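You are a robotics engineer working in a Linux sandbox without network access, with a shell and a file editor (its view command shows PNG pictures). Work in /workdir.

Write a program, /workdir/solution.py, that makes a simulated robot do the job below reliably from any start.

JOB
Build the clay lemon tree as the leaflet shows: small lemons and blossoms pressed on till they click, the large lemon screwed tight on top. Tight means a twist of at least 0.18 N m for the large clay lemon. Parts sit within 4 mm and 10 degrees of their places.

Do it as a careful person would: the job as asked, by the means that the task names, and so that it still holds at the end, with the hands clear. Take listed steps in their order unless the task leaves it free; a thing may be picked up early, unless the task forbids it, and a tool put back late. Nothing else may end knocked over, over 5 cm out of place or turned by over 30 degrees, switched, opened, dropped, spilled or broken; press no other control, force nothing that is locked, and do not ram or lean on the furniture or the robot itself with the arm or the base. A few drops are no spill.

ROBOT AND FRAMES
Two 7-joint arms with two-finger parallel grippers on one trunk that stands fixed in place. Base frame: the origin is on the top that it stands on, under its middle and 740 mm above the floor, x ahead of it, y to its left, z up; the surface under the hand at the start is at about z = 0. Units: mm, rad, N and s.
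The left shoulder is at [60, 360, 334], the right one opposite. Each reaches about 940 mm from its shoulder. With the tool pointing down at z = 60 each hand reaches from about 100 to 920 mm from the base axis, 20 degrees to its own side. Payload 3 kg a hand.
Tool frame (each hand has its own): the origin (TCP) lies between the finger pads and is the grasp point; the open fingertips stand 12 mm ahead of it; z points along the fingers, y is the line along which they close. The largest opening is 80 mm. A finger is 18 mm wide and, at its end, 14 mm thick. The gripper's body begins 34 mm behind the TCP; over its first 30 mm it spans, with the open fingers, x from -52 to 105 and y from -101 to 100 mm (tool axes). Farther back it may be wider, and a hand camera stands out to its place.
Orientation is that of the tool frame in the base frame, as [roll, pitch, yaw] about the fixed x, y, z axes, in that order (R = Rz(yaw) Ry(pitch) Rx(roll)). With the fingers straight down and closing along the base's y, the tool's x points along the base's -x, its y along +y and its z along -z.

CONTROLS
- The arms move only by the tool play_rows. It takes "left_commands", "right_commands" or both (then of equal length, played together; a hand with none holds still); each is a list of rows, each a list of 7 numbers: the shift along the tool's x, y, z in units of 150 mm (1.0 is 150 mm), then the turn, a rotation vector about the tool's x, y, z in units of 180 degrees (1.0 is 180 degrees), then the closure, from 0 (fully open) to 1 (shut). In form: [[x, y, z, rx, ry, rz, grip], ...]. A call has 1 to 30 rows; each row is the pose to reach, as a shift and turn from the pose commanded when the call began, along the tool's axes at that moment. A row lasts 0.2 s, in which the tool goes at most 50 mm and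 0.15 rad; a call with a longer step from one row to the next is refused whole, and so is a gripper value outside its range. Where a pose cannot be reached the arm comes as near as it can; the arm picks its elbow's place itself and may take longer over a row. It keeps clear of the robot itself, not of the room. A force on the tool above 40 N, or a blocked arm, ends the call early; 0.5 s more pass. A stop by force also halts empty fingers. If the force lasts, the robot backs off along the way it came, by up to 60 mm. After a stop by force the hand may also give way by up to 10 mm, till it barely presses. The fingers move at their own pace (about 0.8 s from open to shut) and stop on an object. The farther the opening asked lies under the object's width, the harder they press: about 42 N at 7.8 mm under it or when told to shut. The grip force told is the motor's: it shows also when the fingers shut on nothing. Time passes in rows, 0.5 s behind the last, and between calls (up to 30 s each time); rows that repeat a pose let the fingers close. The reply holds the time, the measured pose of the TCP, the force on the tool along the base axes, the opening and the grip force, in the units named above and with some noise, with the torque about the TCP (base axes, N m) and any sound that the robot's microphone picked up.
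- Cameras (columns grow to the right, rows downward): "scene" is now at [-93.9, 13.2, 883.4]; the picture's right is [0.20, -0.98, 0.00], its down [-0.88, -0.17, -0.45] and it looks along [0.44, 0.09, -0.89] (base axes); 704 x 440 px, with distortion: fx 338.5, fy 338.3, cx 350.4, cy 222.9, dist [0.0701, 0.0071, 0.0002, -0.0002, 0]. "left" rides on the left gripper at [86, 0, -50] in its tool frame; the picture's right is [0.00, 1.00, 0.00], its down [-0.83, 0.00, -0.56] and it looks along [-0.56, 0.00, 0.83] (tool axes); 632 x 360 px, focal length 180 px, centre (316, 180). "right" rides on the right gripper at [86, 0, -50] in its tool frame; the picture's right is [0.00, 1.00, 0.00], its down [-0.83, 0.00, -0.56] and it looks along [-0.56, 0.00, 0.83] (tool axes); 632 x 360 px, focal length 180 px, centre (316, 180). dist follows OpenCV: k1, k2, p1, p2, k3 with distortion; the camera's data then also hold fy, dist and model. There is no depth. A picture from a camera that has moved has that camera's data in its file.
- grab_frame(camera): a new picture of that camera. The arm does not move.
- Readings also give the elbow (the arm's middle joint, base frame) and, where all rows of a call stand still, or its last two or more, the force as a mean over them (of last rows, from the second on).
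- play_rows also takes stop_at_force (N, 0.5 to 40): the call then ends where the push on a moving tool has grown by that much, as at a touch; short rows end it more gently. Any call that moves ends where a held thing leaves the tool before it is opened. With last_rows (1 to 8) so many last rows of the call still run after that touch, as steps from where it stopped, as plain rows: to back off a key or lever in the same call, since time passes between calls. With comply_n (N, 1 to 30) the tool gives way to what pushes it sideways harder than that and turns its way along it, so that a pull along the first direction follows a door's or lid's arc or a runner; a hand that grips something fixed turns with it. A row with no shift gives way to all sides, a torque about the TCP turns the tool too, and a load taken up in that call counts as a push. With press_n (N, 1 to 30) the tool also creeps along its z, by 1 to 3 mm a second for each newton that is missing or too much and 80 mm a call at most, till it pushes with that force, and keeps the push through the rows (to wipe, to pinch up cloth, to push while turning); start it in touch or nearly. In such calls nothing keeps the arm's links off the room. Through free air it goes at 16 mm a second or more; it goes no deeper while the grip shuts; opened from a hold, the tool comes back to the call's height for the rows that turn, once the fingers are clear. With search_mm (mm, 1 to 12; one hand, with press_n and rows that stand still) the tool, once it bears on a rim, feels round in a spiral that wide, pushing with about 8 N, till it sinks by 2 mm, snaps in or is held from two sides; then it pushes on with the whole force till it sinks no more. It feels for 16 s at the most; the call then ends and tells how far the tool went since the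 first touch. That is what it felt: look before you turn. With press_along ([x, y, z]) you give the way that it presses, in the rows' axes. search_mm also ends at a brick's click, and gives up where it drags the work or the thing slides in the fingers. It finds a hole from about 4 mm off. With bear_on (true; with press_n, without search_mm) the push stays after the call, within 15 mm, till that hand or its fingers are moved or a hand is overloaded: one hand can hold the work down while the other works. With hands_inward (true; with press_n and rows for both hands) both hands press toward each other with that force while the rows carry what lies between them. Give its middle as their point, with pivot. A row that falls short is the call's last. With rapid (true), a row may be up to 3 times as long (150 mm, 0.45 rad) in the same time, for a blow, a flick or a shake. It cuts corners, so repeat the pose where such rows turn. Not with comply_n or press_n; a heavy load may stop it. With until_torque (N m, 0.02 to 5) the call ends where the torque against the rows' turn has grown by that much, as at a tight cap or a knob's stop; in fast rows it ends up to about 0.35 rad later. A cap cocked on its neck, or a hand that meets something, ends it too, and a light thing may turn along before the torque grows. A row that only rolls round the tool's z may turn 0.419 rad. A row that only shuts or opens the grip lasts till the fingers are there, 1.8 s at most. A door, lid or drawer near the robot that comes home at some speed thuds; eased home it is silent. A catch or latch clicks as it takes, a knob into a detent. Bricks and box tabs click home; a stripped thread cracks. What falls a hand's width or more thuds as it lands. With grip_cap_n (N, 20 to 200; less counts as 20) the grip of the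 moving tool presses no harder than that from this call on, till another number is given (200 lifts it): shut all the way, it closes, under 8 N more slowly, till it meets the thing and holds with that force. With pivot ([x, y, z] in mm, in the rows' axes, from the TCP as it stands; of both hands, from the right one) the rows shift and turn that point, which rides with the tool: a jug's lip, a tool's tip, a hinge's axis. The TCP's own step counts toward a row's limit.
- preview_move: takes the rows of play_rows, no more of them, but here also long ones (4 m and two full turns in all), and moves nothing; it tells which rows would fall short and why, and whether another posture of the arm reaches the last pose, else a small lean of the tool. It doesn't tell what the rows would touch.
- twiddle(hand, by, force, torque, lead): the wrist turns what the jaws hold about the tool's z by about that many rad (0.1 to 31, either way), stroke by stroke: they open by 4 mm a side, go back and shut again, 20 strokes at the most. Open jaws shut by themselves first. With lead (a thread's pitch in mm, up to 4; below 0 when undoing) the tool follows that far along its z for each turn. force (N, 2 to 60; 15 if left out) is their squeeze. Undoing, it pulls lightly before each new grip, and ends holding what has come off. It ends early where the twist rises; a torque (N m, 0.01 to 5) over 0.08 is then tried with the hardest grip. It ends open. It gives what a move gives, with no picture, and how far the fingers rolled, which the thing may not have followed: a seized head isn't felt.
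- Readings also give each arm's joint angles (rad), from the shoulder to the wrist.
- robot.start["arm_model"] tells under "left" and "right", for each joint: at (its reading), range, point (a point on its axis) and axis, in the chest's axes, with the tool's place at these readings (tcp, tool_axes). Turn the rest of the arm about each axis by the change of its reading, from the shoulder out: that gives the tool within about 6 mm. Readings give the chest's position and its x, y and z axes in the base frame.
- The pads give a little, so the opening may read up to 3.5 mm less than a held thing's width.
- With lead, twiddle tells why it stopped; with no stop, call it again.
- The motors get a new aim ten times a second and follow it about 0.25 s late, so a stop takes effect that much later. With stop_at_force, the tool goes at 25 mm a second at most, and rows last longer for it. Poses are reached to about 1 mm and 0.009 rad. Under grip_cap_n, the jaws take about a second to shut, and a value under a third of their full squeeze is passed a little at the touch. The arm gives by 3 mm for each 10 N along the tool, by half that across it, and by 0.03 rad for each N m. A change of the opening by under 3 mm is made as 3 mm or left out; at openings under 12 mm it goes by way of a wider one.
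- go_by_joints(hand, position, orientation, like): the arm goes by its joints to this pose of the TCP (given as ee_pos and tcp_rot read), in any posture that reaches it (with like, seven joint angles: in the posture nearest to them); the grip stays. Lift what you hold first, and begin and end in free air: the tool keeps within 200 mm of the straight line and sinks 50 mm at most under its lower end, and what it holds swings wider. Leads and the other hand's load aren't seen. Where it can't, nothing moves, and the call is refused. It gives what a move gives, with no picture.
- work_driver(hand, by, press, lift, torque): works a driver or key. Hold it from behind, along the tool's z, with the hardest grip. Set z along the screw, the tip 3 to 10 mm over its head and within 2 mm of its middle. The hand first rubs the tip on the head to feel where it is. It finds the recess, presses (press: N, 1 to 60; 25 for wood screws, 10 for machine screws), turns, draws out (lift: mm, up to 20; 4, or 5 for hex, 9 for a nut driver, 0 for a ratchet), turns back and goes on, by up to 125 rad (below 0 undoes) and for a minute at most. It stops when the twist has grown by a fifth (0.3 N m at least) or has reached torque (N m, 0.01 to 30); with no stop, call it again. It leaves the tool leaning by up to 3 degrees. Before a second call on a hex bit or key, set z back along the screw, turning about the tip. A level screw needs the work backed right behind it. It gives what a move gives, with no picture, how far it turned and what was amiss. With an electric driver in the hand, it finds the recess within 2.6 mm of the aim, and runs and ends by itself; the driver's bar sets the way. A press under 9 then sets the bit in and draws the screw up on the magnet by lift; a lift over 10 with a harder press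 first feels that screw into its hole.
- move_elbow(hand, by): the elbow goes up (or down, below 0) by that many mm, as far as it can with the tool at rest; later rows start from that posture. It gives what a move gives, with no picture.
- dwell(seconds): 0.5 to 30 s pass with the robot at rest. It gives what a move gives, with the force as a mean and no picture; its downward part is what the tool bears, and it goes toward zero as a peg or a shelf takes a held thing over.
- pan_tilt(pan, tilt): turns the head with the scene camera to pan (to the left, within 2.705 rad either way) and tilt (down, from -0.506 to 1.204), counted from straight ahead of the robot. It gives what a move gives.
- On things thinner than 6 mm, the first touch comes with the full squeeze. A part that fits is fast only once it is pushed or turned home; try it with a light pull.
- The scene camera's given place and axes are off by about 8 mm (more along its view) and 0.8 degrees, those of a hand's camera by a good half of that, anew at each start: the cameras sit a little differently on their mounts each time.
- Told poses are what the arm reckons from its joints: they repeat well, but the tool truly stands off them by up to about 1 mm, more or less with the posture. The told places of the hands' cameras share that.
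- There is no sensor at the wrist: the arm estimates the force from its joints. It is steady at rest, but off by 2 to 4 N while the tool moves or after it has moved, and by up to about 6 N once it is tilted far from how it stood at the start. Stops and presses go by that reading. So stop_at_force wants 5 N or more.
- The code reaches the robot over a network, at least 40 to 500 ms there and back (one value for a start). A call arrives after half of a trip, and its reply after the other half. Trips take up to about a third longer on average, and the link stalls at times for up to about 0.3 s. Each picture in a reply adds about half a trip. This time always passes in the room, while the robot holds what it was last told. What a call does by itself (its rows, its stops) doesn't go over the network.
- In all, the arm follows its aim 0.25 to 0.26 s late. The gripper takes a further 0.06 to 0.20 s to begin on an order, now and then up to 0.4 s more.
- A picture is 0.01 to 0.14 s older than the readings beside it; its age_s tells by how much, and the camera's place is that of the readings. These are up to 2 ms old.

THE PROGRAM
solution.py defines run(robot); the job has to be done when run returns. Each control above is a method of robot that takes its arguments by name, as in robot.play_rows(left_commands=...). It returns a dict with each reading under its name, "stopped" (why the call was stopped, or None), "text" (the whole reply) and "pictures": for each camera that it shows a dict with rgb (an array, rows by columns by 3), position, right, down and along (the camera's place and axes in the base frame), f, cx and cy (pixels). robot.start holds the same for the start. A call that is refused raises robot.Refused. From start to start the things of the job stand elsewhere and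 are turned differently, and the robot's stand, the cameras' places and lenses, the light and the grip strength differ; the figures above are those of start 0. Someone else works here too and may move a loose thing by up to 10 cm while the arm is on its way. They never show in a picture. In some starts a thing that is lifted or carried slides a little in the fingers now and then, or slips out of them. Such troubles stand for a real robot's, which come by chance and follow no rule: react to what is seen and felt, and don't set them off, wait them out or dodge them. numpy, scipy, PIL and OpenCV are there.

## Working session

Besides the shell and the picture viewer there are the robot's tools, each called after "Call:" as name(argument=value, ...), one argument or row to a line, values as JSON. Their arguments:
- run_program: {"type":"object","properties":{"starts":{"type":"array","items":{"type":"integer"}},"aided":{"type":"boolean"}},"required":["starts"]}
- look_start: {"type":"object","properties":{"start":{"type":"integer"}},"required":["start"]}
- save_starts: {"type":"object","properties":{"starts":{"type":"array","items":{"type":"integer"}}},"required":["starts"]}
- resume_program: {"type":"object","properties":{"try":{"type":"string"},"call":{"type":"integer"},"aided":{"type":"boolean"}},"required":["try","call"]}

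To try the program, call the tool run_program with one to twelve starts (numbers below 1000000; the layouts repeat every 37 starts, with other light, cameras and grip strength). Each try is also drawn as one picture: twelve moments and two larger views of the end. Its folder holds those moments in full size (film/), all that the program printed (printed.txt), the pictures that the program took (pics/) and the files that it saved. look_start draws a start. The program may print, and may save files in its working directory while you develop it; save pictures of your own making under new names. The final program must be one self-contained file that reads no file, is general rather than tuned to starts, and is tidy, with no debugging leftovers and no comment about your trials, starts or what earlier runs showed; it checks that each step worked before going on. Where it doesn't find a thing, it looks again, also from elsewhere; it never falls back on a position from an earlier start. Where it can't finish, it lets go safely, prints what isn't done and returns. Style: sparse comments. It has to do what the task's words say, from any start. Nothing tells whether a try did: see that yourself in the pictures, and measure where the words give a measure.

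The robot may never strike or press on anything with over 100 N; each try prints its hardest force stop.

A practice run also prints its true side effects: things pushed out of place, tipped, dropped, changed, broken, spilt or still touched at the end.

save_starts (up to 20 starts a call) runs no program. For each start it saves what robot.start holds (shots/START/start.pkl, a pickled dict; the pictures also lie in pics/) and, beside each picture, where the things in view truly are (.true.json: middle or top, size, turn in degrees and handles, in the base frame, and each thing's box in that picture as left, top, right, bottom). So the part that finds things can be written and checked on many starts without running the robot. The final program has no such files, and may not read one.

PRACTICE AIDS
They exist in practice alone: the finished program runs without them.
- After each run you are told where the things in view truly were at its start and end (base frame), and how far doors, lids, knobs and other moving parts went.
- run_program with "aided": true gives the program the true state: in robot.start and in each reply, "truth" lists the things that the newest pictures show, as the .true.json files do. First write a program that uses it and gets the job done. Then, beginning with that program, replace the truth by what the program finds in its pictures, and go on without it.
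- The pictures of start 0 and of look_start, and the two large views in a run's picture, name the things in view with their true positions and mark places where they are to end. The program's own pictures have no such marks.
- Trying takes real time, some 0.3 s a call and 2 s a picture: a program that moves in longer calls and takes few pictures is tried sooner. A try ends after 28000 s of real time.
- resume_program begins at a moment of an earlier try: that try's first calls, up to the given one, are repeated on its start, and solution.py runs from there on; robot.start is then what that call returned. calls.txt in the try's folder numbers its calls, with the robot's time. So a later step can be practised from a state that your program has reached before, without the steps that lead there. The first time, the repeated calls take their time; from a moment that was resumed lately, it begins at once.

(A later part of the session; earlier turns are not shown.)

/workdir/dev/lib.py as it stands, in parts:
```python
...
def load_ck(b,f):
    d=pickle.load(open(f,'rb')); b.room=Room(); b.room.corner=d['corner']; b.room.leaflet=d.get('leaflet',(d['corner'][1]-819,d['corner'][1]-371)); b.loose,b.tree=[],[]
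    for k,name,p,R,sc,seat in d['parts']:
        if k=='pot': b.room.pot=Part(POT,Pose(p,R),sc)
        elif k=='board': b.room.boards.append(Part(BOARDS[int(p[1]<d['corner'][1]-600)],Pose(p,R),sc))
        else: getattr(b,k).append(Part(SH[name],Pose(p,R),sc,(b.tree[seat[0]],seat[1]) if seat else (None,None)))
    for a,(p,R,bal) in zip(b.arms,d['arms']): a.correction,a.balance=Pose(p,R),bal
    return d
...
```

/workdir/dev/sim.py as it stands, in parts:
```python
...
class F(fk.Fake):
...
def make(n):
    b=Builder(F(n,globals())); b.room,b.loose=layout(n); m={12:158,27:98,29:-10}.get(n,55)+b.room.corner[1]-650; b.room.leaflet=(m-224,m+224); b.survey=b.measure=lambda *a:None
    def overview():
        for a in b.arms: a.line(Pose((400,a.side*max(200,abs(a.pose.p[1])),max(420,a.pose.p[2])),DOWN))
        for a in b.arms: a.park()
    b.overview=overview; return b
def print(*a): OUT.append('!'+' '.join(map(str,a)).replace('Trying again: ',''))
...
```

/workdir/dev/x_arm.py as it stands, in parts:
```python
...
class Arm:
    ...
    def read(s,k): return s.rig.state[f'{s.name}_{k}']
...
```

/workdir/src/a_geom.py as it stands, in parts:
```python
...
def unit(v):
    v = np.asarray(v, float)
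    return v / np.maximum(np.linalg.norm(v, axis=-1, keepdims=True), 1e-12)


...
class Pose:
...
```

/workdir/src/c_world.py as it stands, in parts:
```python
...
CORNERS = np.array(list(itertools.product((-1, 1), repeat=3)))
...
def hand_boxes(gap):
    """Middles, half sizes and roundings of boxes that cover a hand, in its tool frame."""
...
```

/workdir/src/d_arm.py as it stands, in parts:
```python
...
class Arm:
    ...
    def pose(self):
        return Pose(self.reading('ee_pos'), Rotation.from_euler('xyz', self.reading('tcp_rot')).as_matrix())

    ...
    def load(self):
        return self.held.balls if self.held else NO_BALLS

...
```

```bash
cd /workdir; cat src/i_find.py; cat dev/trace.py; cat dev/sum.sh dev/lg.sh dev/ed.py dev/mk.sh
```

```text
# ---------------------------------------------------------------- finding things

CELL = 3.0
GRID = np.stack(np.meshgrid(np.arange(-180, 690, CELL), np.arange(-690, 690, CELL), [0.0], indexing='ij'), -1)[:, :, 0]


def white_balance(views):
    """Gains that make the tiles of the table grey."""
    spots = GRID[75:215:3, 90:370:3]
    rgb = np.vstack([sample(cv2.blur(v.smooth, (3, 3)), v.project(spots))[v.sees(spots)] for v in views]) + 1
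    tints = np.log(rgb / rgb[:, 1:2])
    mode = np.array([np.percentile(tints[:, 0], 35), 0, np.percentile(tints[:, 2], 65)])
    for width in np.linspace(0.08, 0.03, 12):
        mode = np.average(tints, 0, np.exp(-0.5 * (norm(tints - mode) / width) ** 2) + 1e-12)
    return np.exp(-mode)


def disc(radius):
    return cv2.getStructuringElement(cv2.MORPH_ELLIPSE, (2 * radius + 1,) * 2)


def mosaic(views, colour, z, inset=False, votes=0.7):
    """What that share of the views agree on at the cells of the plane z: the colour, or the mm to its nearest edge."""
    points, layers = GRID + Z * z, []
    for view in views:
        pixels = view.project(points)
        if inset:
            if (colour, inset) not in view.maps:
                mask = cv2.morphologyEx(np.uint8(colour_map(view, colour) > 0.4), cv2.MORPH_CLOSE, disc(3 if colour == 'pale' else 1))
                view.maps[colour, inset] = cv2.distanceTransform(np.uint8(ndimage.binary_fill_holes(mask)), cv2.DIST_L2, 5)
            layer = sample(view.maps[colour, inset], pixels) * view.depth(points) / view.f
        else:
            layer = sample(colour_map(view, colour), pixels)
        layers.append(np.where(view.sees(points, pixels), layer, np.inf))
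    layers = np.sort(layers, 0)
    count = np.isfinite(layers).sum(0)
    rank = np.clip(count * (1 - votes), 0, len(views) - 1).astype(int)
    return np.float32(np.where(count >= min(2, len(views)), np.take_along_axis(layers, rank[None], 0)[0], 0))


def find_corner(views):
    """The near edge and the left edge of the tiled top."""
    tiles = mosaic(views, 'steel', 0.0) - 0.5
    x, y = GRID[:, 0, 0], GRID[0, :, 1]
    across = tiles[x < 100][:, (np.abs(y) > 90) & (np.abs(y) < 240)].mean(1)
    along = tiles[(x > 250) & (x < 550)][:, y > 330].mean(0)
    return np.array([x[np.cumsum(across).argmin()], y[y > 330][np.cumsum(along).argmax()], 0.0])


def find_leaflet(views, room):
    """Where the two sides of the leaflet are along the wall, from the steps in brightness there."""
    y, z = np.meshgrid(GRID[0, :, 1], np.arange(15, 180, 8))
    points, steps = np.stack([room.corner[0] + 602 + 0.61 * z, y, z], -1), 0
    for view in views:
        light, seen = np.log(sample(view.smooth, view.project(points))[..., 2] + 5), view.sees(points)
        steps += (np.clip(light[:, 4:] - light[:, :-4], -0.2, 0.2) * (seen[:, 4:] & seen[:, :-4])).sum(0)
    steps, width = ndimage.gaussian_filter1d(steps, 2), round(LEAFLET_WIDTH / CELL)
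    right = y[0, 2 + np.argmax(np.minimum(steps[:-width], -steps[width:]))]
    return right - 6, right + LEAFLET_WIDTH + 6


def best_match(views, shape, heights, yaws, allowed=True, votes=0.7):
    """The level pose at which the shape, seen from above, best matches the mosaics of these colours."""
    half = int(norm(shape.half[:2]) / CELL) + 3
    layers = {colour: mosaic(views, colour, z, votes=votes) * allowed for colour, z in heights.items()}
    best = -np.inf, None
    for yaw in yaws:
        canvas = np.full((2 * half + 1,) * 2, -1, np.int16)
        for index, (_, points) in enumerate(shape.pieces):
            cv2.fillConvexPoly(canvas, cv2.convexHull(np.int32((spun(points, yaw)[:, 1::-1] / CELL + half) * 8)), index, shift=3)
        colours = np.array([colour for colour, _ in shape.pieces] + [''])[canvas]
        score = 0
        for colour, layer in layers.items():
            wanted = np.uint8(colours == colour)
            score = score + cv2.filter2D(np.float32(layer), -1, 1.5 * wanted - 0.5 * cv2.dilate(wanted, disc(3)), borderType=cv2.BORDER_CONSTANT)
        if score.max() > best[0]:
            best = score.max(), Pose(GRID[np.unravel_index(score.argmax(), score.shape)], turn(Z * yaw))
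    return best[1]


def find_pot(views, others=()):
    pose = best_match(views, POT, {'blue': POT_TOP}, deg(np.arange(0, 90, 5)), GRID[..., 0] > 100, 0.4 if len(others) > 1 else 0.7)
    return fit(Part(POT, pose), views, (8, 8, 0.5), 0.002, 0.2, (6, 4, 2, 1.5), others)


def find_boards(views, room):
    found = []
    for shape, side in zip(BOARDS, (1, -1)):
        allowed = (side * (GRID[..., 1] - room.corner[1] + 600) > 0) & (room.wall_distance(GRID + Z * BOARD_TOP) > 0)
        pose = best_match(views, shape, {'wood': BOARD_TOP}, deg(np.arange(-32, 33, 2)), allowed)
        found.append(fit(Part(shape, pose), views, (6, 6, 0.2), 0.001, 0.05, (6, 4, 3)))
    return found


def rest_pose(shape, spot, tilt, bearing, share=0.5):
    """The part with that share of its height over the spot and its lowest point at the spot's height."""
    R = turn(Z * bearing) @ turn(Y * deg(tilt))
    return Pose(spot - R[:, 2] * shape.height * share * (X + Y) - Z * (shape.points @ R[2]).min(), R)


def nearby(part, others):
    return [other for other in others if norm(other.centre - part.centre) < 40 + part.shape.half.max() + other.shape.half.max()]


def end_vote(part, view):
    """How well the view bears out which end of a lemon has the nub and which the hole; below zero it speaks against."""
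    shape, vote = part.shape, 0.0
    if shape not in (LEMON, BIG_LEMON) or not view.sees(part.pose @ (Z * [[0], [shape.waist], [shape.height]])).all():
        return vote
    skin = np.median(sample(view.smooth, view.project(part.pose @ lathe([(8, shape.waist + k) for k in (-10, 0, 10)]))[None])[..., 1])
    for sign, pose in ((1, part.pose), (-1, part.flipped.pose)):
        nub, hole = (pose @ lathe(rings, sides=12) for rings in ([(1.2, shape.height - 2)], [(1.5, 0), (3, 0), (4.5, 0.5), (6, 1)]))
        facing = unit(part.centre - view.pose.p) @ pose.axis
        hole = hole[unit(hole - part.centre) @ unit(view.pose.p - part.centre) > min(0.5, facing - 0.1)]
        dark = ramp(np.percentile(sample(view.smooth, view.project(hole)[None])[..., 1], 10) / skin, 0.75, 0.5)
        yellow = sample(colour_map(view, 'yellow'), view.project(nub)[None]).mean()
        vote += sign * (ramp(abs(facing), 0.6, 0.35) * (yellow - 0.5) + ramp(facing, 0.33, 0.6) * (2 * dark - 1))
    return vote


def identify(shape, spot, views, others=(), guesses=(), share=0.47):
    """The best fit among the ways in which the shape may rest on that spot."""
    guesses = list(guesses)
    for tilt in shape.tilts:
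        if tilt % 180:
            bearings = np.arange(4 if tilt == 90 else 8) * np.pi / 4
        else:
            bearings = deg([0, 24, 48] if shape is BLOSSOM else [0])
        guesses += [rest_pose(shape, spot, tilt, bearing, share) for bearing in bearings]
    views = sorted((v for v in views if v.sees(spot + Z * 15)), key=lambda v: norm(v.pose.p - spot))[:7]
    others = nearby(Part(shape, guesses[0]), others)
    rough = sorted((fit(Part(shape, pose), views[:4], (6, 6, 2), 0.25, 0.5, (7, 4), others) for pose in guesses), key=lambda p: -p.score)
    best = max((fit(part, views, (4, 4, 1.5), 0.2, 0.5, (3, 2, 1.5), others) for part in rough[:4]), key=lambda p: p.score)
    if best.lies and sum(end_vote(best, view) for view in views) < 0:
        return fit(best.flipped, views, (3, 3, 1.5), 0.2, 0.5, (3, 2, 1.5), others)
    return best


def settle(part, views, room, others):
    """The part resting flat on the table or a board, if it looks much the same that way."""
    shape, axis = part.shape, part.pose.axis
    tilt = deg(min(shape.tilts, key=lambda t: abs(deg(t) - part.tilt)))
    R = swing(axis, unit(axis * (X + Y)) * np.sin(tilt) + Z * np.cos(tilt)) @ part.pose.R
    lowest = (shape.points @ R[2]).min()
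    pose = Pose((part.centre - R[:, 2] * shape.waist) * (X + Y) + Z * (room.floor(part.centre) - lowest), R)
    for sink in (0.15, 1.5):
        flat = fit(Part(shape, pose), views, (3, 3, sink), (0.2 if 0 < tilt < 3 else 0.002, 0.002), 0.2, (3, 2, 1.5), others)
        if flat.score > part.score - 0.06 and angle(flat.pose.axis, axis) < 0.25:
            return flat
    points = part.pose @ shape.points
    return replace(part, pose=part.pose.moved(Z * max(room.floor(points).min() - points[:, 2].min(), 0)))


SURE = 0.45
# Colour, its heights, share of the views that show it, least radius, shapes, and where on them it lies.
SIGNS = [('yellow', (16, 24, 31), 0.7, 7.0, (LEMON, BIG_LEMON), 0.45), ('brown', (10, 20), 0.7, 4.0, TRUNKS, 0.5),
         ('pale', (12, 20, 29), 0.45, 4.0, (BLOSSOM,), 0.9), ('green', (8, 16), 0.3, 3.2, (BLOSSOM,), 0.25)]


def overlap(a, b):
    return ball_gaps(a.balls[None, :, :3], a.balls[:, 3], b.balls)[0] < -7


def sightings(views, shapes, allowed, floor, taken, count):
    """Fits of the shapes at the places in the allowed cells where their colours show; floor tells the cells' heights."""
    found = []
    for colour, heights, votes, least, kinds, share in SIGNS:
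        kinds = [shape for shape in kinds if shape in shapes]
        if kinds:
            strength = cv2.GaussianBlur(np.max([mosaic(views, colour, floor.min() + z, True, votes) for z in heights], 0), (0, 0), 0.7)
            peaks = allowed & (strength > least) & (strength < 4 * least) & (strength == cv2.dilate(strength, disc(4)))
            spots = (GRID + Z * floor[..., None])[peaks][np.argsort(-strength[peaks])]
            spots = [spot for spot in spots if np.all(norm(taken[:, :2] - spot[:2]) - taken[:, 3] > 5)]
            found += [identify(shape, spot, views, share=share) for spot in spots[:count] for shape in kinds]
    return found


def find_parts(views, room, tree, known, last_seen):
    """The known loose parts and the further ones that the views show: where they were last seen, on the table, or on the pot and the tree."""
    found = [part for part in known if part.score > SURE]

    def lacking():
        return [shape for shape, count in KIT.items() for _ in range(count - sum(part.shape is shape for part in found + tree))]

    def take(candidates):
        for part in sorted(candidates, key=lambda p: -p.score):
            if part.shape in lacking() and part.score > 0.26 and not any(overlap(part, p) for p in found + tree):
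                found.append(part)

    x, y = GRID[..., 0], np.abs(GRID[..., 1]) - 360
    free = (room.distance(GRID + Z * 20) > 4) & (np.hypot(x - 60, y) > 72) & ((x > 92) | (np.abs(y) > 95))
    free &= (np.hypot(x - 10, y + 360) > 55) & (x > room.corner[0] + 12)
    for shape in (BIG_BRANCH, SMALL_BRANCH):
        if shape in lacking():
            pose = best_match(views, shape, {'green': 10, 'yellow': 18}, deg(np.arange(0, 90, 5)), free)
            take([fit(Part(shape, pose.moved(Z * room.floor(pose.p))), views, (6, 6, 5), 0.1, 0.2, (7, 5, 3, 2, 1.5))])
    taken = np.vstack([NO_BALLS] + [part.balls for part in found])
    again = [fit(part, views, 1.5, 0.05, 0.1, (3, 2, 1.5)) for part in last_seen if part.shape in lacking()]
    take(known + again + sightings(views, lacking(), free, room.floor(GRID), taken, len(lacking()) + 10))
    taken = np.vstack([NO_BALLS] + [part.balls - (0, 0, 0, 4) for part in tree if part.shape in FRUIT])
    for reach, z in [(POT_HALF + 15, POT_TOP)] + [(part.shape.half[0], part.pose.p[2] + 5) for part in tree if part.shape.pegs]:
        strays = sightings(views, lacking(), norm(GRID - room.pot.pose.p) < reach, np.full(free.shape, z), taken, 3)
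        take([replace(part, score=part.score - 0.15) for part in strays])
    return found

# ==== dev tracing ====
import pickle,time,re,traceback,os
_L=open('log.txt','w'); _T0=time.time(); _V=[]; _S={'depth':0,'call':0}
def _log(*a): _L.write('%4d '%_S['call']+' '*_S['depth']+' '.join(str(x) for x in a)+'\n'); _L.flush()
def _v(x,n=1): return '('+' '.join(f'{float(k):.{n}f}' for k in np.ravel(x))+')'
def _d(x):
    if isinstance(x,Part): return f'{x.shape.name}{_v(x.pose.p)} t{np.degrees(x.tilt):.0f} h{np.degrees(np.arctan2(*x.pose.axis[1::-1])):.0f} y{np.degrees(x.pose.yaw):.1f} s{x.score:.2f}'
    if isinstance(x,Shape): return x.name
    if isinstance(x,Arm): return x.name
    if isinstance(x,Option): return 'NOTHING' if x is NOTHING else f'opt[{x.arm and x.arm.name} c{x.cost:.1f} {_v(x.tool.p,0)} z{_v(x.tool.axis,2)} x{_v(x.tool.R[:,0],1)} g{x.gap:.0f}'+(f' lean{np.degrees(np.arctan2((x.tool.R.T@x.part.pose.axis)[0],-(x.tool.R.T@x.part.pose.axis)[2])):.0f}' if x.part else '')+']'
    if isinstance(x,(bool,int,str)): return str(x)
    return ''
def _err(p,R=np.eye(3)):
    c=p.pose@(Z*(10 if p.shape.pegs else p.shape.height/2)); tr=_S.get('truth') or []
    tr=tr['things'] if isinstance(tr,dict) else tr
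    m=[t for t in tr if 'centre' in t and norm(c-t['centre'])<20 and t['name'].split()[-1] in p.shape.name]
    if not m: return ''
    t=min(m,key=lambda t:norm(c-t['centre'])); e=R.T@(t['centre']-c); tl=np.degrees(p.tilt); tt=t.get('tilt',0)
    if 'trunk' in p.shape.name: tl,tt=min(tl,180-tl),min(tt,180-tt)
    return f"err{_v(e)} dtilt {tt-tl:.0f}"+(' BAD' if norm(e)>2.5 or abs(tt-tl)>7 else '')
def _wrap(owner,name,result=False):
    f=getattr(owner,name) if owner else globals()[name]
    def g(*a,**k):
        _log('>',name,*[_d(x) for x in a[1 if owner else 0:] if _d(x)]); _S['depth']+=1; t=time.time()
        try: r=f(*a,**k)
        except Exception as e: _S['depth']-=1; _log('!',name,repr(e)[:300]); raise
        _S['depth']-=1
        if result: _log('<',name,_d(r),f'{time.time()-t:.1f}s')
        return r
    if owner: setattr(owner,name,g)
    else: globals()[name]=g
for _n in 'add pick put_down clear_around_pot press_on slide_on confirm tighten free_hands push_home line_up shove'.split(): _wrap(Builder,_n)
_cfm=Builder.confirm
def _cfm2(self,arm): _S['z']=self.tree[-1].pose.p[2]; return _cfm(self,arm)
Builder.confirm=_cfm2

_ap=Arm.approach
def _ap2(self,o):
    r=_ap(self,o)
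    if o.way.any() or not r: _log('approach',_d(o),'' if r else 'FAILED')
    return r
Arm.approach=_ap2
_add=Builder.add
def _add2(self,shape,count):
    ck=dict(call=_S['call'],count=count,corner=self.room.corner,leaflet=self.room.leaflet,arms=[(a.correction.p,a.correction.R,a.balance) for a in self.arms],
        parts=[(k,p.shape.name,p.pose.p,p.pose.R,p.score,(self.tree.index(p.seat[0]),p.seat[1]) if p.seat[0] else None) for k,ps in(('loose',self.loose),('tree',self.tree),('pot',[self.room.pot]),('board',self.room.boards)) for p in ps],t=self.state['t'])
    if not os.path.exists(f'ck{count}.pkl'): pickle.dump(ck,open(f'ck{count}.pkl','wb'))
    return _add(self,shape,count)
Builder.add=_add2
_c0=Rig.call
def _call(self,name,**kw):
    try: r=_c0(self,name,**kw)
    except NoWay as e: _log('REFUSED',name,str(e)[9:40],*([kw['hand'],_v(self.state[kw['hand']+'_joint angles'],2),_v(kw['like'],2)] if 'like' in kw else [])); raise
    finally: _S['call']+=1
    h=kw.get('hand') or ('left' if 'left_commands' in kw else 'right')
    if 'like' in kw and np.abs(np.array(r[h+'_joint angles'])-kw['like']).max()>0.2: _log('POSTURE',h,_v(kw['like'],2),_v(r[h+'_joint angles'],2))
    extra=[l for l in r['text'].split('\n') if not l.startswith(('left_','right_','chest','head','t:','hardest','stops')) and 'allow a turn' not in l]
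    opts={k:v for k,v in kw.items() if 'commands' not in k and k not in('like','orientation','position','hand','press_along')}
    if extra or opts or os.environ.get('ALL'): _log('.',name,h[0],opts or '',_v(r[h+'_ee_pos']),'F',_v(r[h+'_ft_force'],0),'gap',r[h+'_finger_gap'],*[e.replace('the force on the tool changed by as much as was asked','touch').split('; the commanded')[0] for e in extra])
    if extra and any(w in ' '.join(extra) for w in('thud','crack','left the','blocked','above 40')): _NOTE.append(' '.join(extra)[:100])
    return r
_NOTE=[]
Rig.call=_call
_look=Arm.look
def _look2(self):
    v=_look(self); _S['call']+=1; tr=_S.get('truth') or []
    if self.held and tr: _log('truth held',_err(held_part(self),self.pose.R))
    v.n=len(_V); _V.append(1); os.makedirs('v',exist_ok=True)
    cv2.imwrite(f'v/{v.n:03d}.png',v.rgb[...,::-1])
    pickle.dump(dict(told=(v.told.p,v.told.R),f=v.f,centre=v.centre,fingers=v.fingers,screens=np.float32(v.screens[-1:]),qs=[a.q for a in self.rig.arms],hand=self.name,tool=(self.pose.p,self.pose.R),gap=self.gap,corr=(self.correction.p,self.correction.R),bal=self.balance,
        parts=[(k,p.shape.name,p.pose.p,p.pose.R) for k,ps in(('loose',self.rig.loose),('tree',self.rig.tree),('pot',[self.rig.room.pot]),('board',self.rig.room.boards),('held',[held_part(self)] if self.held else [])) for p in ps],corner=self.rig.room.corner,truth=tr),open(f'v/{v.n:03d}.pkl','wb'))
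    _S['look']=v.n; return v
Arm.look=_look2
_cf=Arm.can_follow
def _cf2(self,t): _S['call']+=1; return _cf(self,t)
Arm.can_follow=_cf2
_fit=fit
def fit(part,views,*a,**k):
    r=_fit(part,views,*a,**k); who=traceback.extract_stack(limit=2)[0].name
    if who=='<genexpr>' and part.shape.pegs and r.score>.1 or who in('pick','check_hold','check_tree','locate_pot') or who in('in_place','<listcomp>') and (part.pose.p[2]<_S['z']+1 or r.score>.25):
        v=views[-1].pose; _log('fit',who,'v%d'%_S.get('look',-1),_d(r),'d',_v(r.centre-part.centre),'ray %.1f'%((r.centre-part.centre)@unit(r.centre-v.p)),'rot',_v(np.degrees(turn_of(r.pose.R@part.pose.R.T))))
    return r
_insp=Rig.inspect
def _insp2(self,p):
    _log('> inspect',_d(p)); _insp(self,p); _log('< inspect v%d'%_S['look'],_d(p),_err(p))
Rig.inspect=_insp2
_sv=Rig.survey
def _sv2(self,*a):
    _log('> survey'); _sv(self,*a); _log('< survey v%d'%_S['look'],_v(self.room.corner),_v(self.room.leaflet,0),_d(self.room.pot),[_v(a.correction.p) for a in self.arms])
    for p in self.loose+self.room.boards: _log('   ',_d(p))
Rig.survey=_sv2
_run=run
class _R:
    def __init__(s,r): s.r=r
    def __getattr__(s,n): return getattr(s.r,n)
    def grab_frame(s,**k): r=s.r.grab_frame(**k); _S['truth']=r.get('truth'); return r
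def run(robot):
    robot=_R(robot)
    try: _run(robot)
    except Exception: _log(traceback.format_exc()); print(traceback.format_exc()[-700:])
    print('real',round(time.time()-_T0),'cpu',round(time.process_time()),'calls',_S['call'],'looks',len(_V),_NOTE[:4])
# sum.sh RUN : the troubles of each try of a run
for d in /workdir/runs/$1_*; do echo "== $(basename $d)"; grep "^ *[0-9]* *! add\|! tighten\|! clear\|! free_hands\|BAD\|FAILED\|limit at\|blocked\|thud\|pop\|left the tool\|push_home\|Error" $d/log.txt | sed "s/ \+/ /g; s/'//g; s/play_rows //; s/ h-\?[0-9]* y-\?[0-9.]*//; s/small lemon/sl/; s/Trouble//; s/; the commanded.*//; s/ x([-0-9. ]*)//; s/(the readings.*//" | cut -c1-150 | head -${2:-14}; done
# lg.sh RUN from to : compact log
awk -v a=$2 -v b=$3 '$1>=a && $1<=b' /workdir/runs/$1*/log.txt | grep -v "^ *[0-9]* \{5,\}[a-z]* \?[a-z]*\( piece\)\?(" | grep -v "> pick\|> line_up\|> press_on\|> slide_on\|> confirm\|> inspect\|check_tree v[0-9]* pot\|stop_at_force': 25\|stop_at_force': 10" | sed "s/play_rows //; s/stopped in row [0-9]* ([a-z]* hand)://; s/'//g; s/ \+/ /g; s/ ray [-0-9.]*//; s/ x([-0-9. ]*)//; s/ h-\?[0-9]* y-\?[0-9.]*//; s/small lemon/sl/; s/large branch/LB/; s/small branch/SB/; s/ piece//; s/check_//; s/stop_at_force/saf/; s/the \(left\|right\) tool went since the first touch/went/" | cut -c1-${4:-170}
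def sub(f,a,b):
    f='/workdir/src/'+[x for x in __import__('os').listdir('/workdir/src') if x.startswith(f)][0]
    s=open(f).read(); assert s.count(a)==1,(f,s.count(a),a); open(f,'w').write(s.replace(a,b))
def between(f,a,b,new):
    f='/workdir/src/'+[x for x in __import__('os').listdir('/workdir/src') if x.startswith(f)][0]
    s=open(f).read(); assert s.count(a)==1,(f,s.count(a),a); i=s.index(a); j=s.index(b,i+1) if b else len(s); open(f,'w').write(s[:i]+new+s[j:])
cd /workdir; cat src/*.py dev/trace.py $1 > solution.py; python3 -m pyflakes solution.py 2>/dev/null | head; cd /tmp; python3 -c "exec(compile(open('/workdir/solution.py').read(),'solution.py','exec'))"
```

```bash
cd /workdir; ls runs/036_start41 | head -30; ls shots/4 shots/4/pics; cat /tmp/sh4.py; cat dev/lib.py; python3 - <<'E'
import json,glob
for f in glob.glob('/workdir/shots/4/pics/*scene*.true.json'):
    d=json.load(open(f))
    t=d['things'] if isinstance(d,dict) else d
    for x in t: print({k:v for k,v in x.items() if k!='box'})
E
```

```text
calls.txt
ck1.pkl
ck10.pkl
ck2.pkl
ck3.pkl
ck4.pkl
ck5.pkl
ck6.pkl
ck7.pkl
ck8.pkl
ck9.pkl
film
film.png
log.txt
pics
printed.txt
solution.py
v
shots/4:
pics
start.pkl

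shots/4/pics:
000_left.json
000_left.png
000_left.true.json
000_right.json
000_right.png
000_right.true.json
000_scene.json
000_scene.png
000_scene.true.json
__name__='x'; exec(open('/workdir/dev/sim.py').read()); import builtins; P=builtins.print
for n,f in ((4,'/workdir/runs/035_start41/ck10.pkl'),):
    b=self=make(n); b.overview(); d=load_ck(b,f); shape=SH[d.get('shape','blossom')]
    p=part=min([p for p in b.loose if p.shape is shape],key=lambda p:norm(p.centre-(160,-310,0))); pp=p.pose.p.copy(); t=time.time()
    strokes = np.array([heading(bearing) * length for bearing in deg(np.arange(0, 360, 10)) for length in (55, 85)])
    costs = 2 * self.crowding(part.centre * (X + Y) + strokes, part); c=plan_shove(self.arms, part, zip(costs, strokes), self.obstacles(part))
    P(n,shape.name,p.centre.round(),round(time.time()-t),c.cost)
    if c is not NOTHING:
        P('  ',c.arm.name,'tcp',(c.tool.p-p.centre).round(),'z',c.tool.axis.round(2),'y',c.tool.R[:,1].round(2),'to',c.part.centre.round())
        st=c.part.pose.p-pp; ps=c.tool.p+np.linspace(0,1,9)[:,None]*st; R=np.repeat(c.tool.R[None],9,0)
        P('   all',c.arm.hand_gaps(ps,R,0,self.obstacles(p)).round(),'column',box_gaps(ps,R,0,b.arms[1].column).round())
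        p.pose=c.part.pose; P('   then',b.plan_shift(p).cost,b.plan_mount(p).cost)
import resource; P('MB',resource.getrusage(0).ru_maxrss/1e3)
import pickle,time,glob,sys,os,json
for _f in sorted(glob.glob('/workdir/src/*.py')): exec(compile(open(_f).read(),_f,'exec'))
MOUNT=Pose((86,0,-50),np.array([[0,-0.8269,-0.5624],[1,0,0],[0,-0.5624,0.8269]]))
_st=pickle.load(open('/workdir/shots/0/start.pkl','rb'))
CH={h:Chain(_st['arm_model'][h],Pose(_st['chest position'],np.array(_st['chest axes']).T)) for h in('left','right')}
def bodyballs(h,q):
    sd=1 if h=='left' else -1; p,R,pts,ax=CH[h].forward(q); sh=CH[h].points[0]
    return np.vstack([balls(link_points(pts,ax,sd)[0],LINK_RADII),chain_of_balls(sh*(X+Y)+Z*20,sh,62,45)])
def loadview(f,corr=None,bal=None):
    d=pickle.load(open(f,'rb')); v=View(d['pic']); h=d['hand']
    v.tool=v.told@MOUNT.inv(); v.gap=d['state'][h+'_finger_gap']; v.d=d
    v.fingers=hand_screens(v.tool,v.gap); v.screens=[ball_corners(b) for k in CH for b in bodyballs(k,d['state'][k+'_joint angles'])]
    v.adjust(corr or Pose(),np.ones(3) if bal is None else bal)
    return v
def overlay(shape,pose,v,S=5,pad=12,others=(),size=None):
    pts,n,col=outline(shape,pose,v,others)[:3]
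    allp=v.project(pose@np.vstack([p for _,p in shape.pieces]))
    x0,y0=np.clip(allp.min(0)-pad,0,(600,330)).astype(int); x1,y1=np.clip(allp.max(0)+pad,20,(632,360)).astype(int)
    x1=max(x1,x0+10);y1=max(y1,y0+10)
    if size: S=size/max(x1-x0,y1-y0)
    im=cv2.resize(v.rgb[y0:y1,x0:x1,::-1],None,fx=S,fy=S,interpolation=cv2.INTER_CUBIC)
    if len(pts):
        for u in v.project(pose@pts):
            cv2.circle(im,tuple(((u-(x0,y0)+.5)*S).astype(int).tolist()),1,(255,0,255),-1)
    return im
def sheet(ims,out,cols):
    H=max(i.shape[0] for i in ims);W=max(i.shape[1] for i in ims)
    ims=[cv2.copyMakeBorder(i,0,H-i.shape[0],0,W-i.shape[1],0) for i in ims]
    while len(ims)%cols: ims.append(np.zeros_like(ims[0]))
    cv2.imwrite(out,np.vstack([np.hstack(ims[i:i+cols]) for i in range(0,len(ims),cols)]))
def truth(n):
    seen={}
    for c in ('scene','left','right'):
        for t in json.load(open(f'/workdir/shots/{n%37}/pics/000_{c}.true.json'))['things']: seen[(t['name'],tuple(t['centre']))]=t
    return list(seen.values())
SURV={int(d.split('start')[1]):d for d in glob.glob('/workdir/runs/009_*')+glob.glob('/workdir/runs/010_*')}
def survey(n):
    c=f'/tmp/cal{n}.pkl'; cal=pickle.load(open(c,'rb')) if os.path.exists(c) else {}
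    out=[]
    for h in('left','right'):
        vs=[loadview(f) for f in sorted(glob.glob(f'{SURV[n]}/c_{h}?.pkl'))]
        if h not in cal: k,d=calibrate(vs); cal[h]=(k.p,k.R,d)
        b=white_balance(vs)
        for v in vs: v.adjust(Pose(*cal[h][:2]),b)
        out+=vs
    pickle.dump(cal,open(c,'wb')); return out
SH={s.name:s for s in list(KIT)+[POT]}
def lv(run,n):
    d=pickle.load(open(f'{run}/v/{n:03d}.pkl','rb')); p,R=d['told']
    v=View(dict(rgb=cv2.imread(f'{run}/v/{n:03d}.png')[...,::-1],f=d['f'],cx=d['centre'][0]+.5,cy=d['centre'][1]+.5,position=p,right=R[:,0],down=R[:,1],along=R[:,2]))
    v.fingers=d['fingers']; v.screens=[ball_corners(b) for k,q in zip(CH,d['qs']) for b in bodyballs(k,q)]+list(d['screens'])
    v.adjust(Pose(*d['corr']),d['bal']); v.d=d; v.tool=Pose(*d['tool']); v.parts={}; nb=0
    for k,name,p,R in d['parts']:
        if k=='board': sh=BOARDS[int(p[1]<0)]
        else: sh=SH[name]
        v.parts.setdefault(k,[]).append(Part(sh,Pose(p,R)))
    return v
def lsurvey(run,ids,last):
    ref={}
    for n in last: v=lv(run,n); ref[v.d['hand']]=v.d
    vs=[lv(run,n) for n in ids]
    for v in vs: r=ref[v.d['hand']]; v.adjust(Pose(*r['corr']),r['bal'])
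    return vs
def load_ck(b,f):
    d=pickle.load(open(f,'rb')); b.room=Room(); b.room.corner=d['corner']; b.room.leaflet=d.get('leaflet',(d['corner'][1]-819,d['corner'][1]-371)); b.loose,b.tree=[],[]
    for k,name,p,R,sc,seat in d['parts']:
        if k=='pot': b.room.pot=Part(POT,Pose(p,R),sc)
        elif k=='board': b.room.boards.append(Part(BOARDS[int(p[1]<d['corner'][1]-600)],Pose(p,R),sc))
        else: getattr(b,k).append(Part(SH[name],Pose(p,R),sc,(b.tree[seat[0]],seat[1]) if seat else (None,None)))
    for a,(p,R,bal) in zip(b.arms,d['arms']): a.correction,a.balance=Pose(p,R),bal
    return d
def first_survey(run):
    import re
    last=int(re.search(r'< survey v(\d+)',open(run+'/log.txt').read()).group(1)); ck=pickle.load(open(run+'/ck1.pkl','rb'))
    vs=[lv(run,n) for n in range(last+1)]
    for v in vs: p,R,b=ck['arms'][v.d['hand']=='right']; v.adjust(Pose(p,R),b)
    return vs,ck
{'name': 'majolica pot', 'centre': [358.0, 79.0, 100.0], 'size': [110.0, 110.0, 200.0], 'yaw': 162.0, 'tilt': 0, 'foot_top_z': [0.0, 200.0]}
{'name': 'long trunk piece', 'centre': [242.0, 303.0, 27.0], 'size': [22.0, 22.0, 36.0], 'yaw': 64.0, 'tilt': 0, 'foot_top_z': [9.0, 45.0]}
{'name': 'long trunk piece', 'centre': [312.0, 428.0, 27.0], 'size': [22.0, 22.0, 36.0], 'yaw': 97.0, 'tilt': 0, 'foot_top_z': [9.0, 45.0]}
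{'name': 'short trunk piece', 'centre': [255.0, 374.0, 18.0], 'size': [22.0, 22.0, 18.0], 'yaw': 106.0, 'tilt': 0, 'foot_top_z': [9.0, 27.0]}
{'name': 'large leafy branch', 'centre': [368.0, 308.0, 19.0], 'size': [174.0, 174.0, 20.0], 'yaw': -91.0, 'tilt': 0, 'foot_top_z': [9.0, 29.0]}
{'name': 'small leafy branch', 'centre': [418.0, -306.0, 19.0], 'size': [109.0, 109.0, 20.0], 'yaw': -66.0, 'tilt': 0, 'foot_top_z': [9.0, 29.0]}
{'name': 'small clay lemon', 'centre': [270.0, -120.0, 31.0], 'size': [32.0, 32.0, 44.0], 'yaw': -90.0, 'tilt': 0, 'foot_top_z': [9.0, 53.0]}
{'name': 'small clay lemon', 'centre': [310.0, -187.0, 24.0], 'size': [32.0, 32.0, 44.0], 'yaw': -14.0, 'tilt': 98, 'foot_top_z': [1.0, 47.0]}
{'name': 'small clay lemon', 'centre': [302.0, -244.0, 25.0], 'size': [32.0, 32.0, 44.0], 'yaw': -92.0, 'tilt': 84, 'foot_top_z': [3.0, 46.0]}
{'name': 'small clay lemon', 'centre': [300.0, -296.0, 25.0], 'size': [32.0, 32.0, 44.0], 'yaw': 143.0, 'tilt': 84, 'foot_top_z': [3.0, 46.0]}
{'name': 'white clay blossom', 'centre': [190.0, -94.0, 20.0], 'size': [29.0, 29.0, 21.0], 'yaw': -107.0, 'tilt': 0, 'foot_top_z': [9.0, 30.0]}
{'name': 'white clay blossom', 'centre': [145.0, -189.0, 11.0], 'size': [29.0, 29.0, 21.0], 'yaw': -80.0, 'tilt': 180, 'foot_top_z': [0.0, 21.0]}
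{'name': 'white clay blossom', 'centre': [212.0, -236.0, 20.0], 'size': [29.0, 29.0, 21.0], 'yaw': -90.0, 'tilt': 0, 'foot_top_z': [9.0, 30.0]}
{'name': 'white clay blossom', 'centre': [161.0, -281.0, 10.0], 'size': [29.0, 29.0, 21.0], 'yaw': 125.0, 'tilt': 68, 'foot_top_z': [-11.0, 31.0]}
{'name': 'small clay lemon', 'centre': [349.0, -108.0, 25.0], 'size': [32.0, 32.0, 44.0], 'yaw': 173.0, 'tilt': 84, 'foot_top_z': [3.0, 46.0]}
{'name': 'small clay lemon', 'centre': [440.0, -181.0, 25.0], 'size': [32.0, 32.0, 44.0], 'yaw': -144.0, 'tilt': 84, 'foot_top_z': [3.0, 46.0]}
```

```bash
cd /workdir; cat dev/sim.py | head -70; grep -n "shove\|approach\|inspect\|fell short\|Trouble" runs/036_start41/log.txt | sed -n '/shove/,$p' | head -40 | cut -c1-220
```

```text
exec(open('/workdir/dev/lib.py').read())
import importlib.util,io
sp=importlib.util.spec_from_file_location('fake','/workdir/dev/fake.py'); fk=importlib.util.module_from_spec(sp); sp.loader.exec_module(fk)
NM={'small clay lemon':LEMON,'white clay blossom':BLOSSOM,'long trunk piece':LONG_TRUNK,'short trunk piece':SHORT_TRUNK,'large leafy branch':BIG_BRANCH,'small leafy branch':SMALL_BRANCH}
def layout(n):
    f=f'/workdir/dev/lay/{n}.pkl'; room=Room()
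    if os.path.exists(f):
        d=pickle.load(open(f,'rb')); room.corner=d['corner']; parts=[]
        for k,name,p,R in d['parts']:
            if k=='pot': room.pot=Part(POT,Pose(p,R),.7)
            elif k=='board': room.boards.append(Part(BOARDS[len(room.boards)],Pose(p,R),.7))
            elif k=='loose': parts.append(Part(SH[name],Pose(p,R),.7))
        return room,parts
    rnd=np.random.default_rng(n); off=np.array((50,-125,0) if n in(13,19,20,25,26,34) else (-50,0,0) if n==28 else (0,0,0),float)
    room.corner=np.array([-102,650,0.])+off; room.boards=[Part(BOARDS[0],Pose(off+(328.5,303,0))),Part(BOARDS[1],Pose(off+(328.5,-206,0)))]; parts=[]
    for t in truth(n):
        c=np.array(t['centre'],float)
        if 'pot' in t['name']: room.pot=Part(POT,Pose(c*(X+Y),turn(Z*deg(t['yaw']))),.7); continue
        s=NM[t['name']]
        if any(norm(p.pose@(Z*p.shape.height/2)-c)<8 for p in parts): continue
        R=turn(Z*deg(t['yaw']+90*(not s.pegs)*0))if s.pegs else turn(Z*deg(t['yaw']-90))@turn(Y*deg(t['tilt']))
        parts.append(Part(s,Pose(c-R[:,2]*(10 if s.pegs else s.height/2),R),.7))
    for s,k in KIT.items():
        while sum(p.shape is s for p in parts)<k:
            spot=off+(rnd.uniform(150,450),rnd.uniform(-380,-60) if s is not BIG_LEMON else rnd.uniform(100,420),0); spot[2]=room.floor(spot)
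            p=Part(s,rest_pose(s,spot,88 if s in(LEMON,BIG_LEMON) else 0,rnd.uniform(0,6.3)),.7)
            if ball_gaps(p.balls[None,:,:3],p.balls[:,3],np.vstack([room.edges()]+[o.balls for o in parts]))[0]>2 and room.distance(p.centre[None]+Z*10)[0]>20: parts.append(p)
    return room,parts
def fit(part,*a,**k): return replace(part,score=.7)
Builder.check_tree=lambda *a:None
def settle(p,*a): return p
def end_vote(*a): return 1
def identify(shape,spot,views,others=(),guesses=(),share=0): return Part(shape,guesses[0],.7)
class V: pose=None
def look(s): v=V(); v.pose=s.pose@s.mount; return v
Arm.look=look
OUT=[]
_pick=Builder.pick
def pick(s,part,o):
    s.robot.width=o.width; l=o.tool.R.T@o.part.pose.axis
    OUT.append(f"{''.join(w[0] for w in part.shape.name.split()[:2])}{np.degrees(part.tilt):.0f}{o.arm.name[0].upper()}{np.degrees(np.arctan2(l[0],-l[2])):.0f}c{o.cost:.0f}"); return _pick(s,part,o)
Builder.pick=pick
_pd=Builder.put_down
def pd(s,a):
    _pd(s,a); p=s.loose[-1]; OUT[-1]='['+OUT[-1]+f'>{np.degrees(p.tilt):.0f}]'
    if p.shape is BLOSSOM and 2>p.tilt>.5: p.pose=rest_pose(BLOSSOM,p.centre*(X+Y)+Z*s.room.floor(p.centre),68,np.arctan2(*p.pose.axis[1::-1]))
    return p
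Builder.put_down=pd
_sg=Arm.set_gap
def sg(s,g,**k): r=_sg(s,g,**k); s.rig.state[s.name+'_finger_gap']=s.rig.robot.st[s.name+'_finger_gap']=g or s.rig.robot.width; return r
Arm.set_gap=sg
class F(fk.Fake):
    def play_rows(s,**k):
        g={h:s.st[h+'_finger_gap'] for h in s.ch}; r=fk.Fake.play_rows(s,**k)
        for h in g: r[h+'_finger_gap']=s.st[h+'_finger_gap']=g[h]
        r['text']='snap' if 'press_n' in k else ''; return r
    def twiddle(s,**k): return dict(s.st,stopped='x',text='torque asked for')
def make(n):
    b=Builder(F(n,globals())); b.room,b.loose=layout(n); m={12:158,27:98,29:-10}.get(n,55)+b.room.corner[1]-650; b.room.leaflet=(m-224,m+224); b.survey=b.measure=lambda *a:None
    def overview():
        for a in b.arms: a.line(Pose((400,a.side*max(200,abs(a.pose.p[1])),max(420,a.pose.p[2])),DOWN))
        for a in b.arms: a.park()
    b.overview=overview; return b
def print(*a): OUT.append('!'+' '.join(map(str,a)).replace('Trying again: ',''))
if __name__=='__main__':
  for n in map(int,sys.argv[1:]):
    OUT.clear(); t=time.time(); b=make(n)
    try: b.build(); ok='ok'
    except Trouble as e: ok='FAILED'
    show=[o for o in OUT if o[0] in'[!' or int(o.split('c')[-1])>=9 or os.environ.get('ALL')]
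355: 447  > shove blossom(169.9 -283.6 6.3) t68 h165 y156.8 s0.70
356: 451   approach opt[left c18.2 (187 -296 31) z(-0.26 -0.22 -0.94) x(0.7 0.6 -0.3) g0 lean-75] 
373: 496  > inspect blossom(152.1 -273.3 7.2) t70 h-175 y141.2 s0.71
376: 508  < inspect v92 blossom(152.7 -274.2 6.3) t68 h-176 y-177.5 s0.69 err(0.0 -0.1 -0.2) dtilt 2
377: 508  > shove blossom(152.7 -274.2 6.3) t68 h-176 y-177.5 s0.69
378: 512   approach opt[left c26.2 (138 -234 32) z(-0.41 -0.34 -0.85) x(0.6 0.5 -0.5) g0 lean-96] 
380: 514   . play_rows l {'stop_at_force': 10} (153.1 -276.9 31.5) F (1 -1 -0) gap 0.0 left hand out of reach, approached as far as the arm can: row 13 (row 13: the arm would meet the robot's body; short by 5.0 mm and 0.
381: 515   . play_rows l {'stop_at_force': 10} (153.2 -276.9 31.7) F (0 -1 -0) gap 0.0 left hand out of reach, approached as far as the arm can: row 1 (row 1: the arm would meet the robot's body; short by 3.0 mm and 0.0 
382: 516   . play_rows l {'stop_at_force': 10} (153.2 -276.9 31.6) F (1 -1 -0) gap 0.0 left hand out of reach, approached as far as the arm can: row 1 (row 1: the arm would meet the robot's body; short by 3.0 mm and 0.0 
383: 517   . play_rows l {'stop_at_force': 10} (153.2 -276.9 31.6) F (1 -1 -0) gap 0.0 left hand out of reach, approached as far as the arm can: row 1 (row 1: the arm would meet the robot's body; short by 3.0 mm and 0.0 
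398: 560  > inspect blossom(154.6 -281.0 7.9) t71 h-149 y174.8 s0.69
408: 582  approach opt[left c5.5 (154 -265 82) z(-0.21 -0.37 -0.91) x(0.5 0.8 -0.4) g80] FAILED
409: 586  < inspect v106 blossom(154.1 -282.1 6.3) t68 h-151 y168.5 s0.72 err(1.5 -0.2 -0.2) dtilt 2
410: 586  > shove blossom(154.1 -282.1 6.3) t68 h-151 y168.5 s0.72
420: 603   approach opt[left c32.3 (171 -314 31) z(-0.64 -0.53 -0.56) x(-0.4 -0.4 0.8) g0 lean124] FAILED
430: 612   approach opt[left c36.0 (166 -308 31) z(-0.64 -0.53 -0.56) x(-0.4 -0.4 0.8) g0 lean124] FAILED
440: 630   approach opt[right c38.6 (171 -314 31) z(-0.64 -0.53 -0.56) x(-0.4 -0.4 0.8) g0 lean124] FAILED
450: 640   approach opt[right c42.5 (166 -308 31) z(-0.64 -0.53 -0.56) x(-0.4 -0.4 0.8) g0 lean124] FAILED
451: 640  > inspect blossom(154.1 -282.1 6.3) t68 h-151 y168.5 s0.72
461: 664  approach opt[left c6.0 (164 -276 81) z(-0.37 -0.21 -0.91) x(0.8 0.5 -0.4) g80] FAILED
462: 668  < inspect v108 blossom(154.3 -282.2 6.3) t68 h-150 y180.0 s0.74 err(1.1 0.1 -0.3) dtilt 2
463: 668  > shove blossom(154.3 -282.2 6.3) t68 h-150 y180.0 s0.74
464: 668  > inspect blossom(154.3 -282.2 6.3) t68 h-150 y180.0 s0.74
465: 678  < inspect v110 blossom(154.3 -282.2 6.3) t68 h-151 y173.1 s0.70 err(1.2 -0.1 -0.3) dtilt 2
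466: 678  > shove blossom(154.3 -282.2 6.3) t68 h-151 y173.1 s0.70
467: 678  > inspect blossom(154.3 -282.2 6.3) t68 h-151 y173.1 s0.70
468: 688  < inspect v112 blossom(154.1 -282.3 6.3) t68 h-150 y175.5 s0.68 err(1.3 0.2 -0.2) dtilt 2
469: 688  > shove blossom(154.1 -282.3 6.3) t68 h-150 y175.5 s0.68
470: 688 ! add Trouble('no grasp brings the blossom to the tree')
487: 730  > inspect blossom(154.6 -280.9 7.8) t71 h-149 y166.8 s0.70
488: 739  < inspect v126 blossom(154.3 -282.3 6.6) t68 h-153 y158.4 s0.68 err(1.4 -0.3 -0.5) dtilt 2
489: 739  > inspect blossom(154.3 -282.3 6.6) t68 h-153 y158.4 s0.68
490: 749  < inspect v128 blossom(154.5 -282.4 6.3) t68 h-150 y-168.1 s0.70 err(0.9 0.3 -0.2) dtilt 2
491: 749  > inspect blossom(154.5 -282.4 6.3) t68 h-150 y-168.1 s0.70
492: 759  < inspect v130 blossom(154.2 -282.1 6.3) t68 h-150 y176.8 s0.69 err(1.3 0.0 -0.2) dtilt 2
493: 759  > shove blossom(154.2 -282.1 6.3) t68 h-150 y176.8 s0.69
494: 759  > inspect blossom(154.2 -282.1 6.3) t68 h-150 y176.8 s0.69
495: 769  < inspect v132 blossom(154.3 -282.5 6.3) t68 h-152 y174.5 s0.69 err(1.2 0.1 -0.3) dtilt 2
496: 769  > shove blossom(154.3 -282.5 6.3) t68 h-152 y174.5 s0.69
497: 769  > inspect blossom(154.3 -282.5 6.3) t68 h-152 y174.5 s0.69
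```

```bash
cd /workdir; cat > dev/niche.py <<'E'
__name__='x'; exec(open('/workdir/dev/sim.py').read()); import builtins; P=builtins.print
def draw(b,extra=(),out='/tmp/m.png',c=(160,-270),S=3.2,W=760):
    im=np.full((W,W,3),255,np.uint8)
    def px(p): return (int(W/2-(p[1]-c[1])*S),int(W/2-(p[0]-c[0])*S))
    for bd in b.room.boards:
        h=bd.shape.half; cv2.polylines(im,[np.int32([px(bd.pose@(sx*h[0],sy*h[1],0)) for sx,sy in((1,1),(1,-1),(-1,-1),(-1,1))])],True,(0,120,200),2)
        for k in bd.balls: cv2.circle(im,px(k),int(k[3]*S),(0,120,200),-1)
    for r in (62,72,96): cv2.circle(im,px((60,-360)),int(r*S),(100,100,100),1)
    for p in b.loose:
        for col,pts in p.shape.pieces:
            cv2.polylines(im,[cv2.convexHull(np.int32([px(q) for q in p.pose@pts]))],True,{'green':(0,150,0),'white':(200,0,0)}.get(col,(0,200,200)),1)
    for t,gap in extra:
        m,h,r=hand_boxes(gap)
        for i in list(range(-6,0))+[0,3,4]: cv2.polylines(im,[cv2.convexHull(np.int32([px(q) for q in t@(m[i]+CORNERS*(h[i]+r[i]))]))],True,(0,0,255),1)
    cv2.imwrite(out,im)
E
cat > /tmp/n1.py <<'E'
exec(open('/workdir/dev/niche.py').read())
b=make(4); b.overview(); d=load_ck(b,'/workdir/runs/036_start41/ck10.pkl')
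z=unit((-0.26,-0.22,-0.94)); x=np.array((.72,.6,-.34)); y=unit(np.cross(z,x)); R=np.column_stack([np.cross(y,z),y,z])
draw(b,[(Pose((187,-296,31),R),0)])
E
python3 /tmp/n1.py; sed -n 340,374p runs/036_start41/log.txt | cut -c1-200
```

```text
 420   fit check_tree v72 pot(355.9 76.3 -0.8) t0 h69 y72.1 s0.68 d (-0.1 0.1 -0.0) ray -0.0 rot (-0.0 -0.0 0.1)
 420   fit check_tree v72 pot(355.8 76.5 -0.8) t0 h60 y72.1 s0.67 d (-0.2 0.2 0.0) ray -0.1 rot (-0.0 -0.0 0.1)
 420   fit <genexpr> v72 large branch(357.5 79.5 96.7) t0 h63 y-17.3 s0.41 d (0.3 -0.5 0.3) ray 0.2 rot (-0.1 0.1 0.4)
 420   fit <genexpr> v72 large branch(358.1 79.0 96.4) t3 h119 y-9.6 s0.18 d (0.5 -0.4 0.0) ray 0.1 rot (-2.6 -1.6 -0.9)
 420   fit <genexpr> v72 large branch(356.9 80.2 96.4) t1 h-29 y-23.4 s0.24 d (-0.0 0.0 -0.0) ray 0.0 rot (0.9 1.2 3.3)
 420   fit in_place v72 blossom(380.0 149.6 105.3) t2 h57 y-123.1 s0.60 d (0.7 -0.2 0.1) ray -0.3 rot (-1.1 0.7 -3.5)
 420   fit in_place v72 blossom(379.8 149.3 105.2) t1 h65 y-108.9 s0.51 d (0.5 -0.5 -0.0) ray 0.1 rot (-1.0 0.4 -13.4)
 420   fit in_place v72 blossom(379.6 149.3 105.1) t2 h25 y-62.5 s0.56 d (0.7 -0.7 -0.1) ray 0.1 rot (-0.3 1.9 9.0)
 420 > add blossom 10
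 420  > inspect blossom(169.9 -283.7 6.3) t68 h165 y153.1 s0.71
 431  < inspect v74 blossom(169.8 -283.7 6.3) t68 h165 y153.0 s0.69 err(0.6 0.2 -0.2) dtilt 0
 431  > inspect blossom(169.8 -283.7 6.3) t68 h165 y153.0 s0.69
 439  < inspect v76 blossom(169.9 -283.8 6.3) t68 h165 y154.3 s0.69 err(0.5 0.3 -0.2) dtilt 0
 439  > inspect blossom(169.9 -283.8 6.3) t68 h165 y154.3 s0.69
 447  < inspect v78 blossom(169.9 -283.6 6.3) t68 h165 y156.8 s0.70 err(0.5 0.1 -0.2) dtilt 0
 447  > shove blossom(169.9 -283.6 6.3) t68 h165 y156.8 s0.70
 451   approach opt[left c18.2 (187 -296 31) z(-0.26 -0.22 -0.94) x(0.7 0.6 -0.3) g0 lean-75] 
 452   . play_rows l {'stop_at_force': 8} (186.5 -295.3 30.8) F (-1 0 2) gap 0.0
 453   . play_rows l {'stop_at_force': 10} (132.7 -231.3 31.4) F (0 -0 0) gap 0.0
 454   > survey
 496   fit locate_pot v90 pot(357.5 78.7 -0.5) t0 h4 y72.6 s0.55 d (1.6 2.4 0.3) ray 1.1 rot (0.2 0.0 0.5)
 496   < survey v90 (-102.0 651.0 0.0) (-174 274) pot(357.5 78.7 -0.5) t0 h4 y72.6 s0.55 ['(-1.0 0.4 -0.4)', '(2.2 -2.5 1.2)']
 496       small branch(416.7 -306.0 8.1) t0 h148 y23.5 s0.70
 496       long trunk piece(241.5 303.8 8.1) t0 h-80 y-3.7 s0.88
 496       short trunk piece(254.6 374.6 8.0) t1 h-107 y3.7 s0.86
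 496       small lemon(321.5 -252.0 20.4) t80 h158 y-171.6 s0.83
 496       small lemon(462.6 -104.3 22.1) t84 h-144 y156.0 s0.81
 496       small lemon(315.1 -166.3 26.2) t100 h-106 y60.5 s0.81
 496       small lemon(420.7 -168.8 22.3) t86 h-34 y0.6 s0.81
 496       large lemon(192.4 -5.2 23.8) t98 h179 y-166.3 s0.75
 496       blossom(152.1 -273.3 7.2) t70 h-175 y141.2 s0.71
 496       board(327.8 309.3 -0.6) t0 h75 y-0.9 s0.68
 496       board(327.1 -206.9 -0.5) t0 h-34 y-0.1 s0.67
 496  > inspect blossom(152.1 -273.3 7.2) t70 h-175 y141.2 s0.71
 501  REFUSED go_by_joints it found no way there; nothing  left (0.01 -0.70 -0.01 1.85 -0.00 1.95 -0.40) (1.00 0.60 0.31 2.14 -1.06 0.03 0.70)
```

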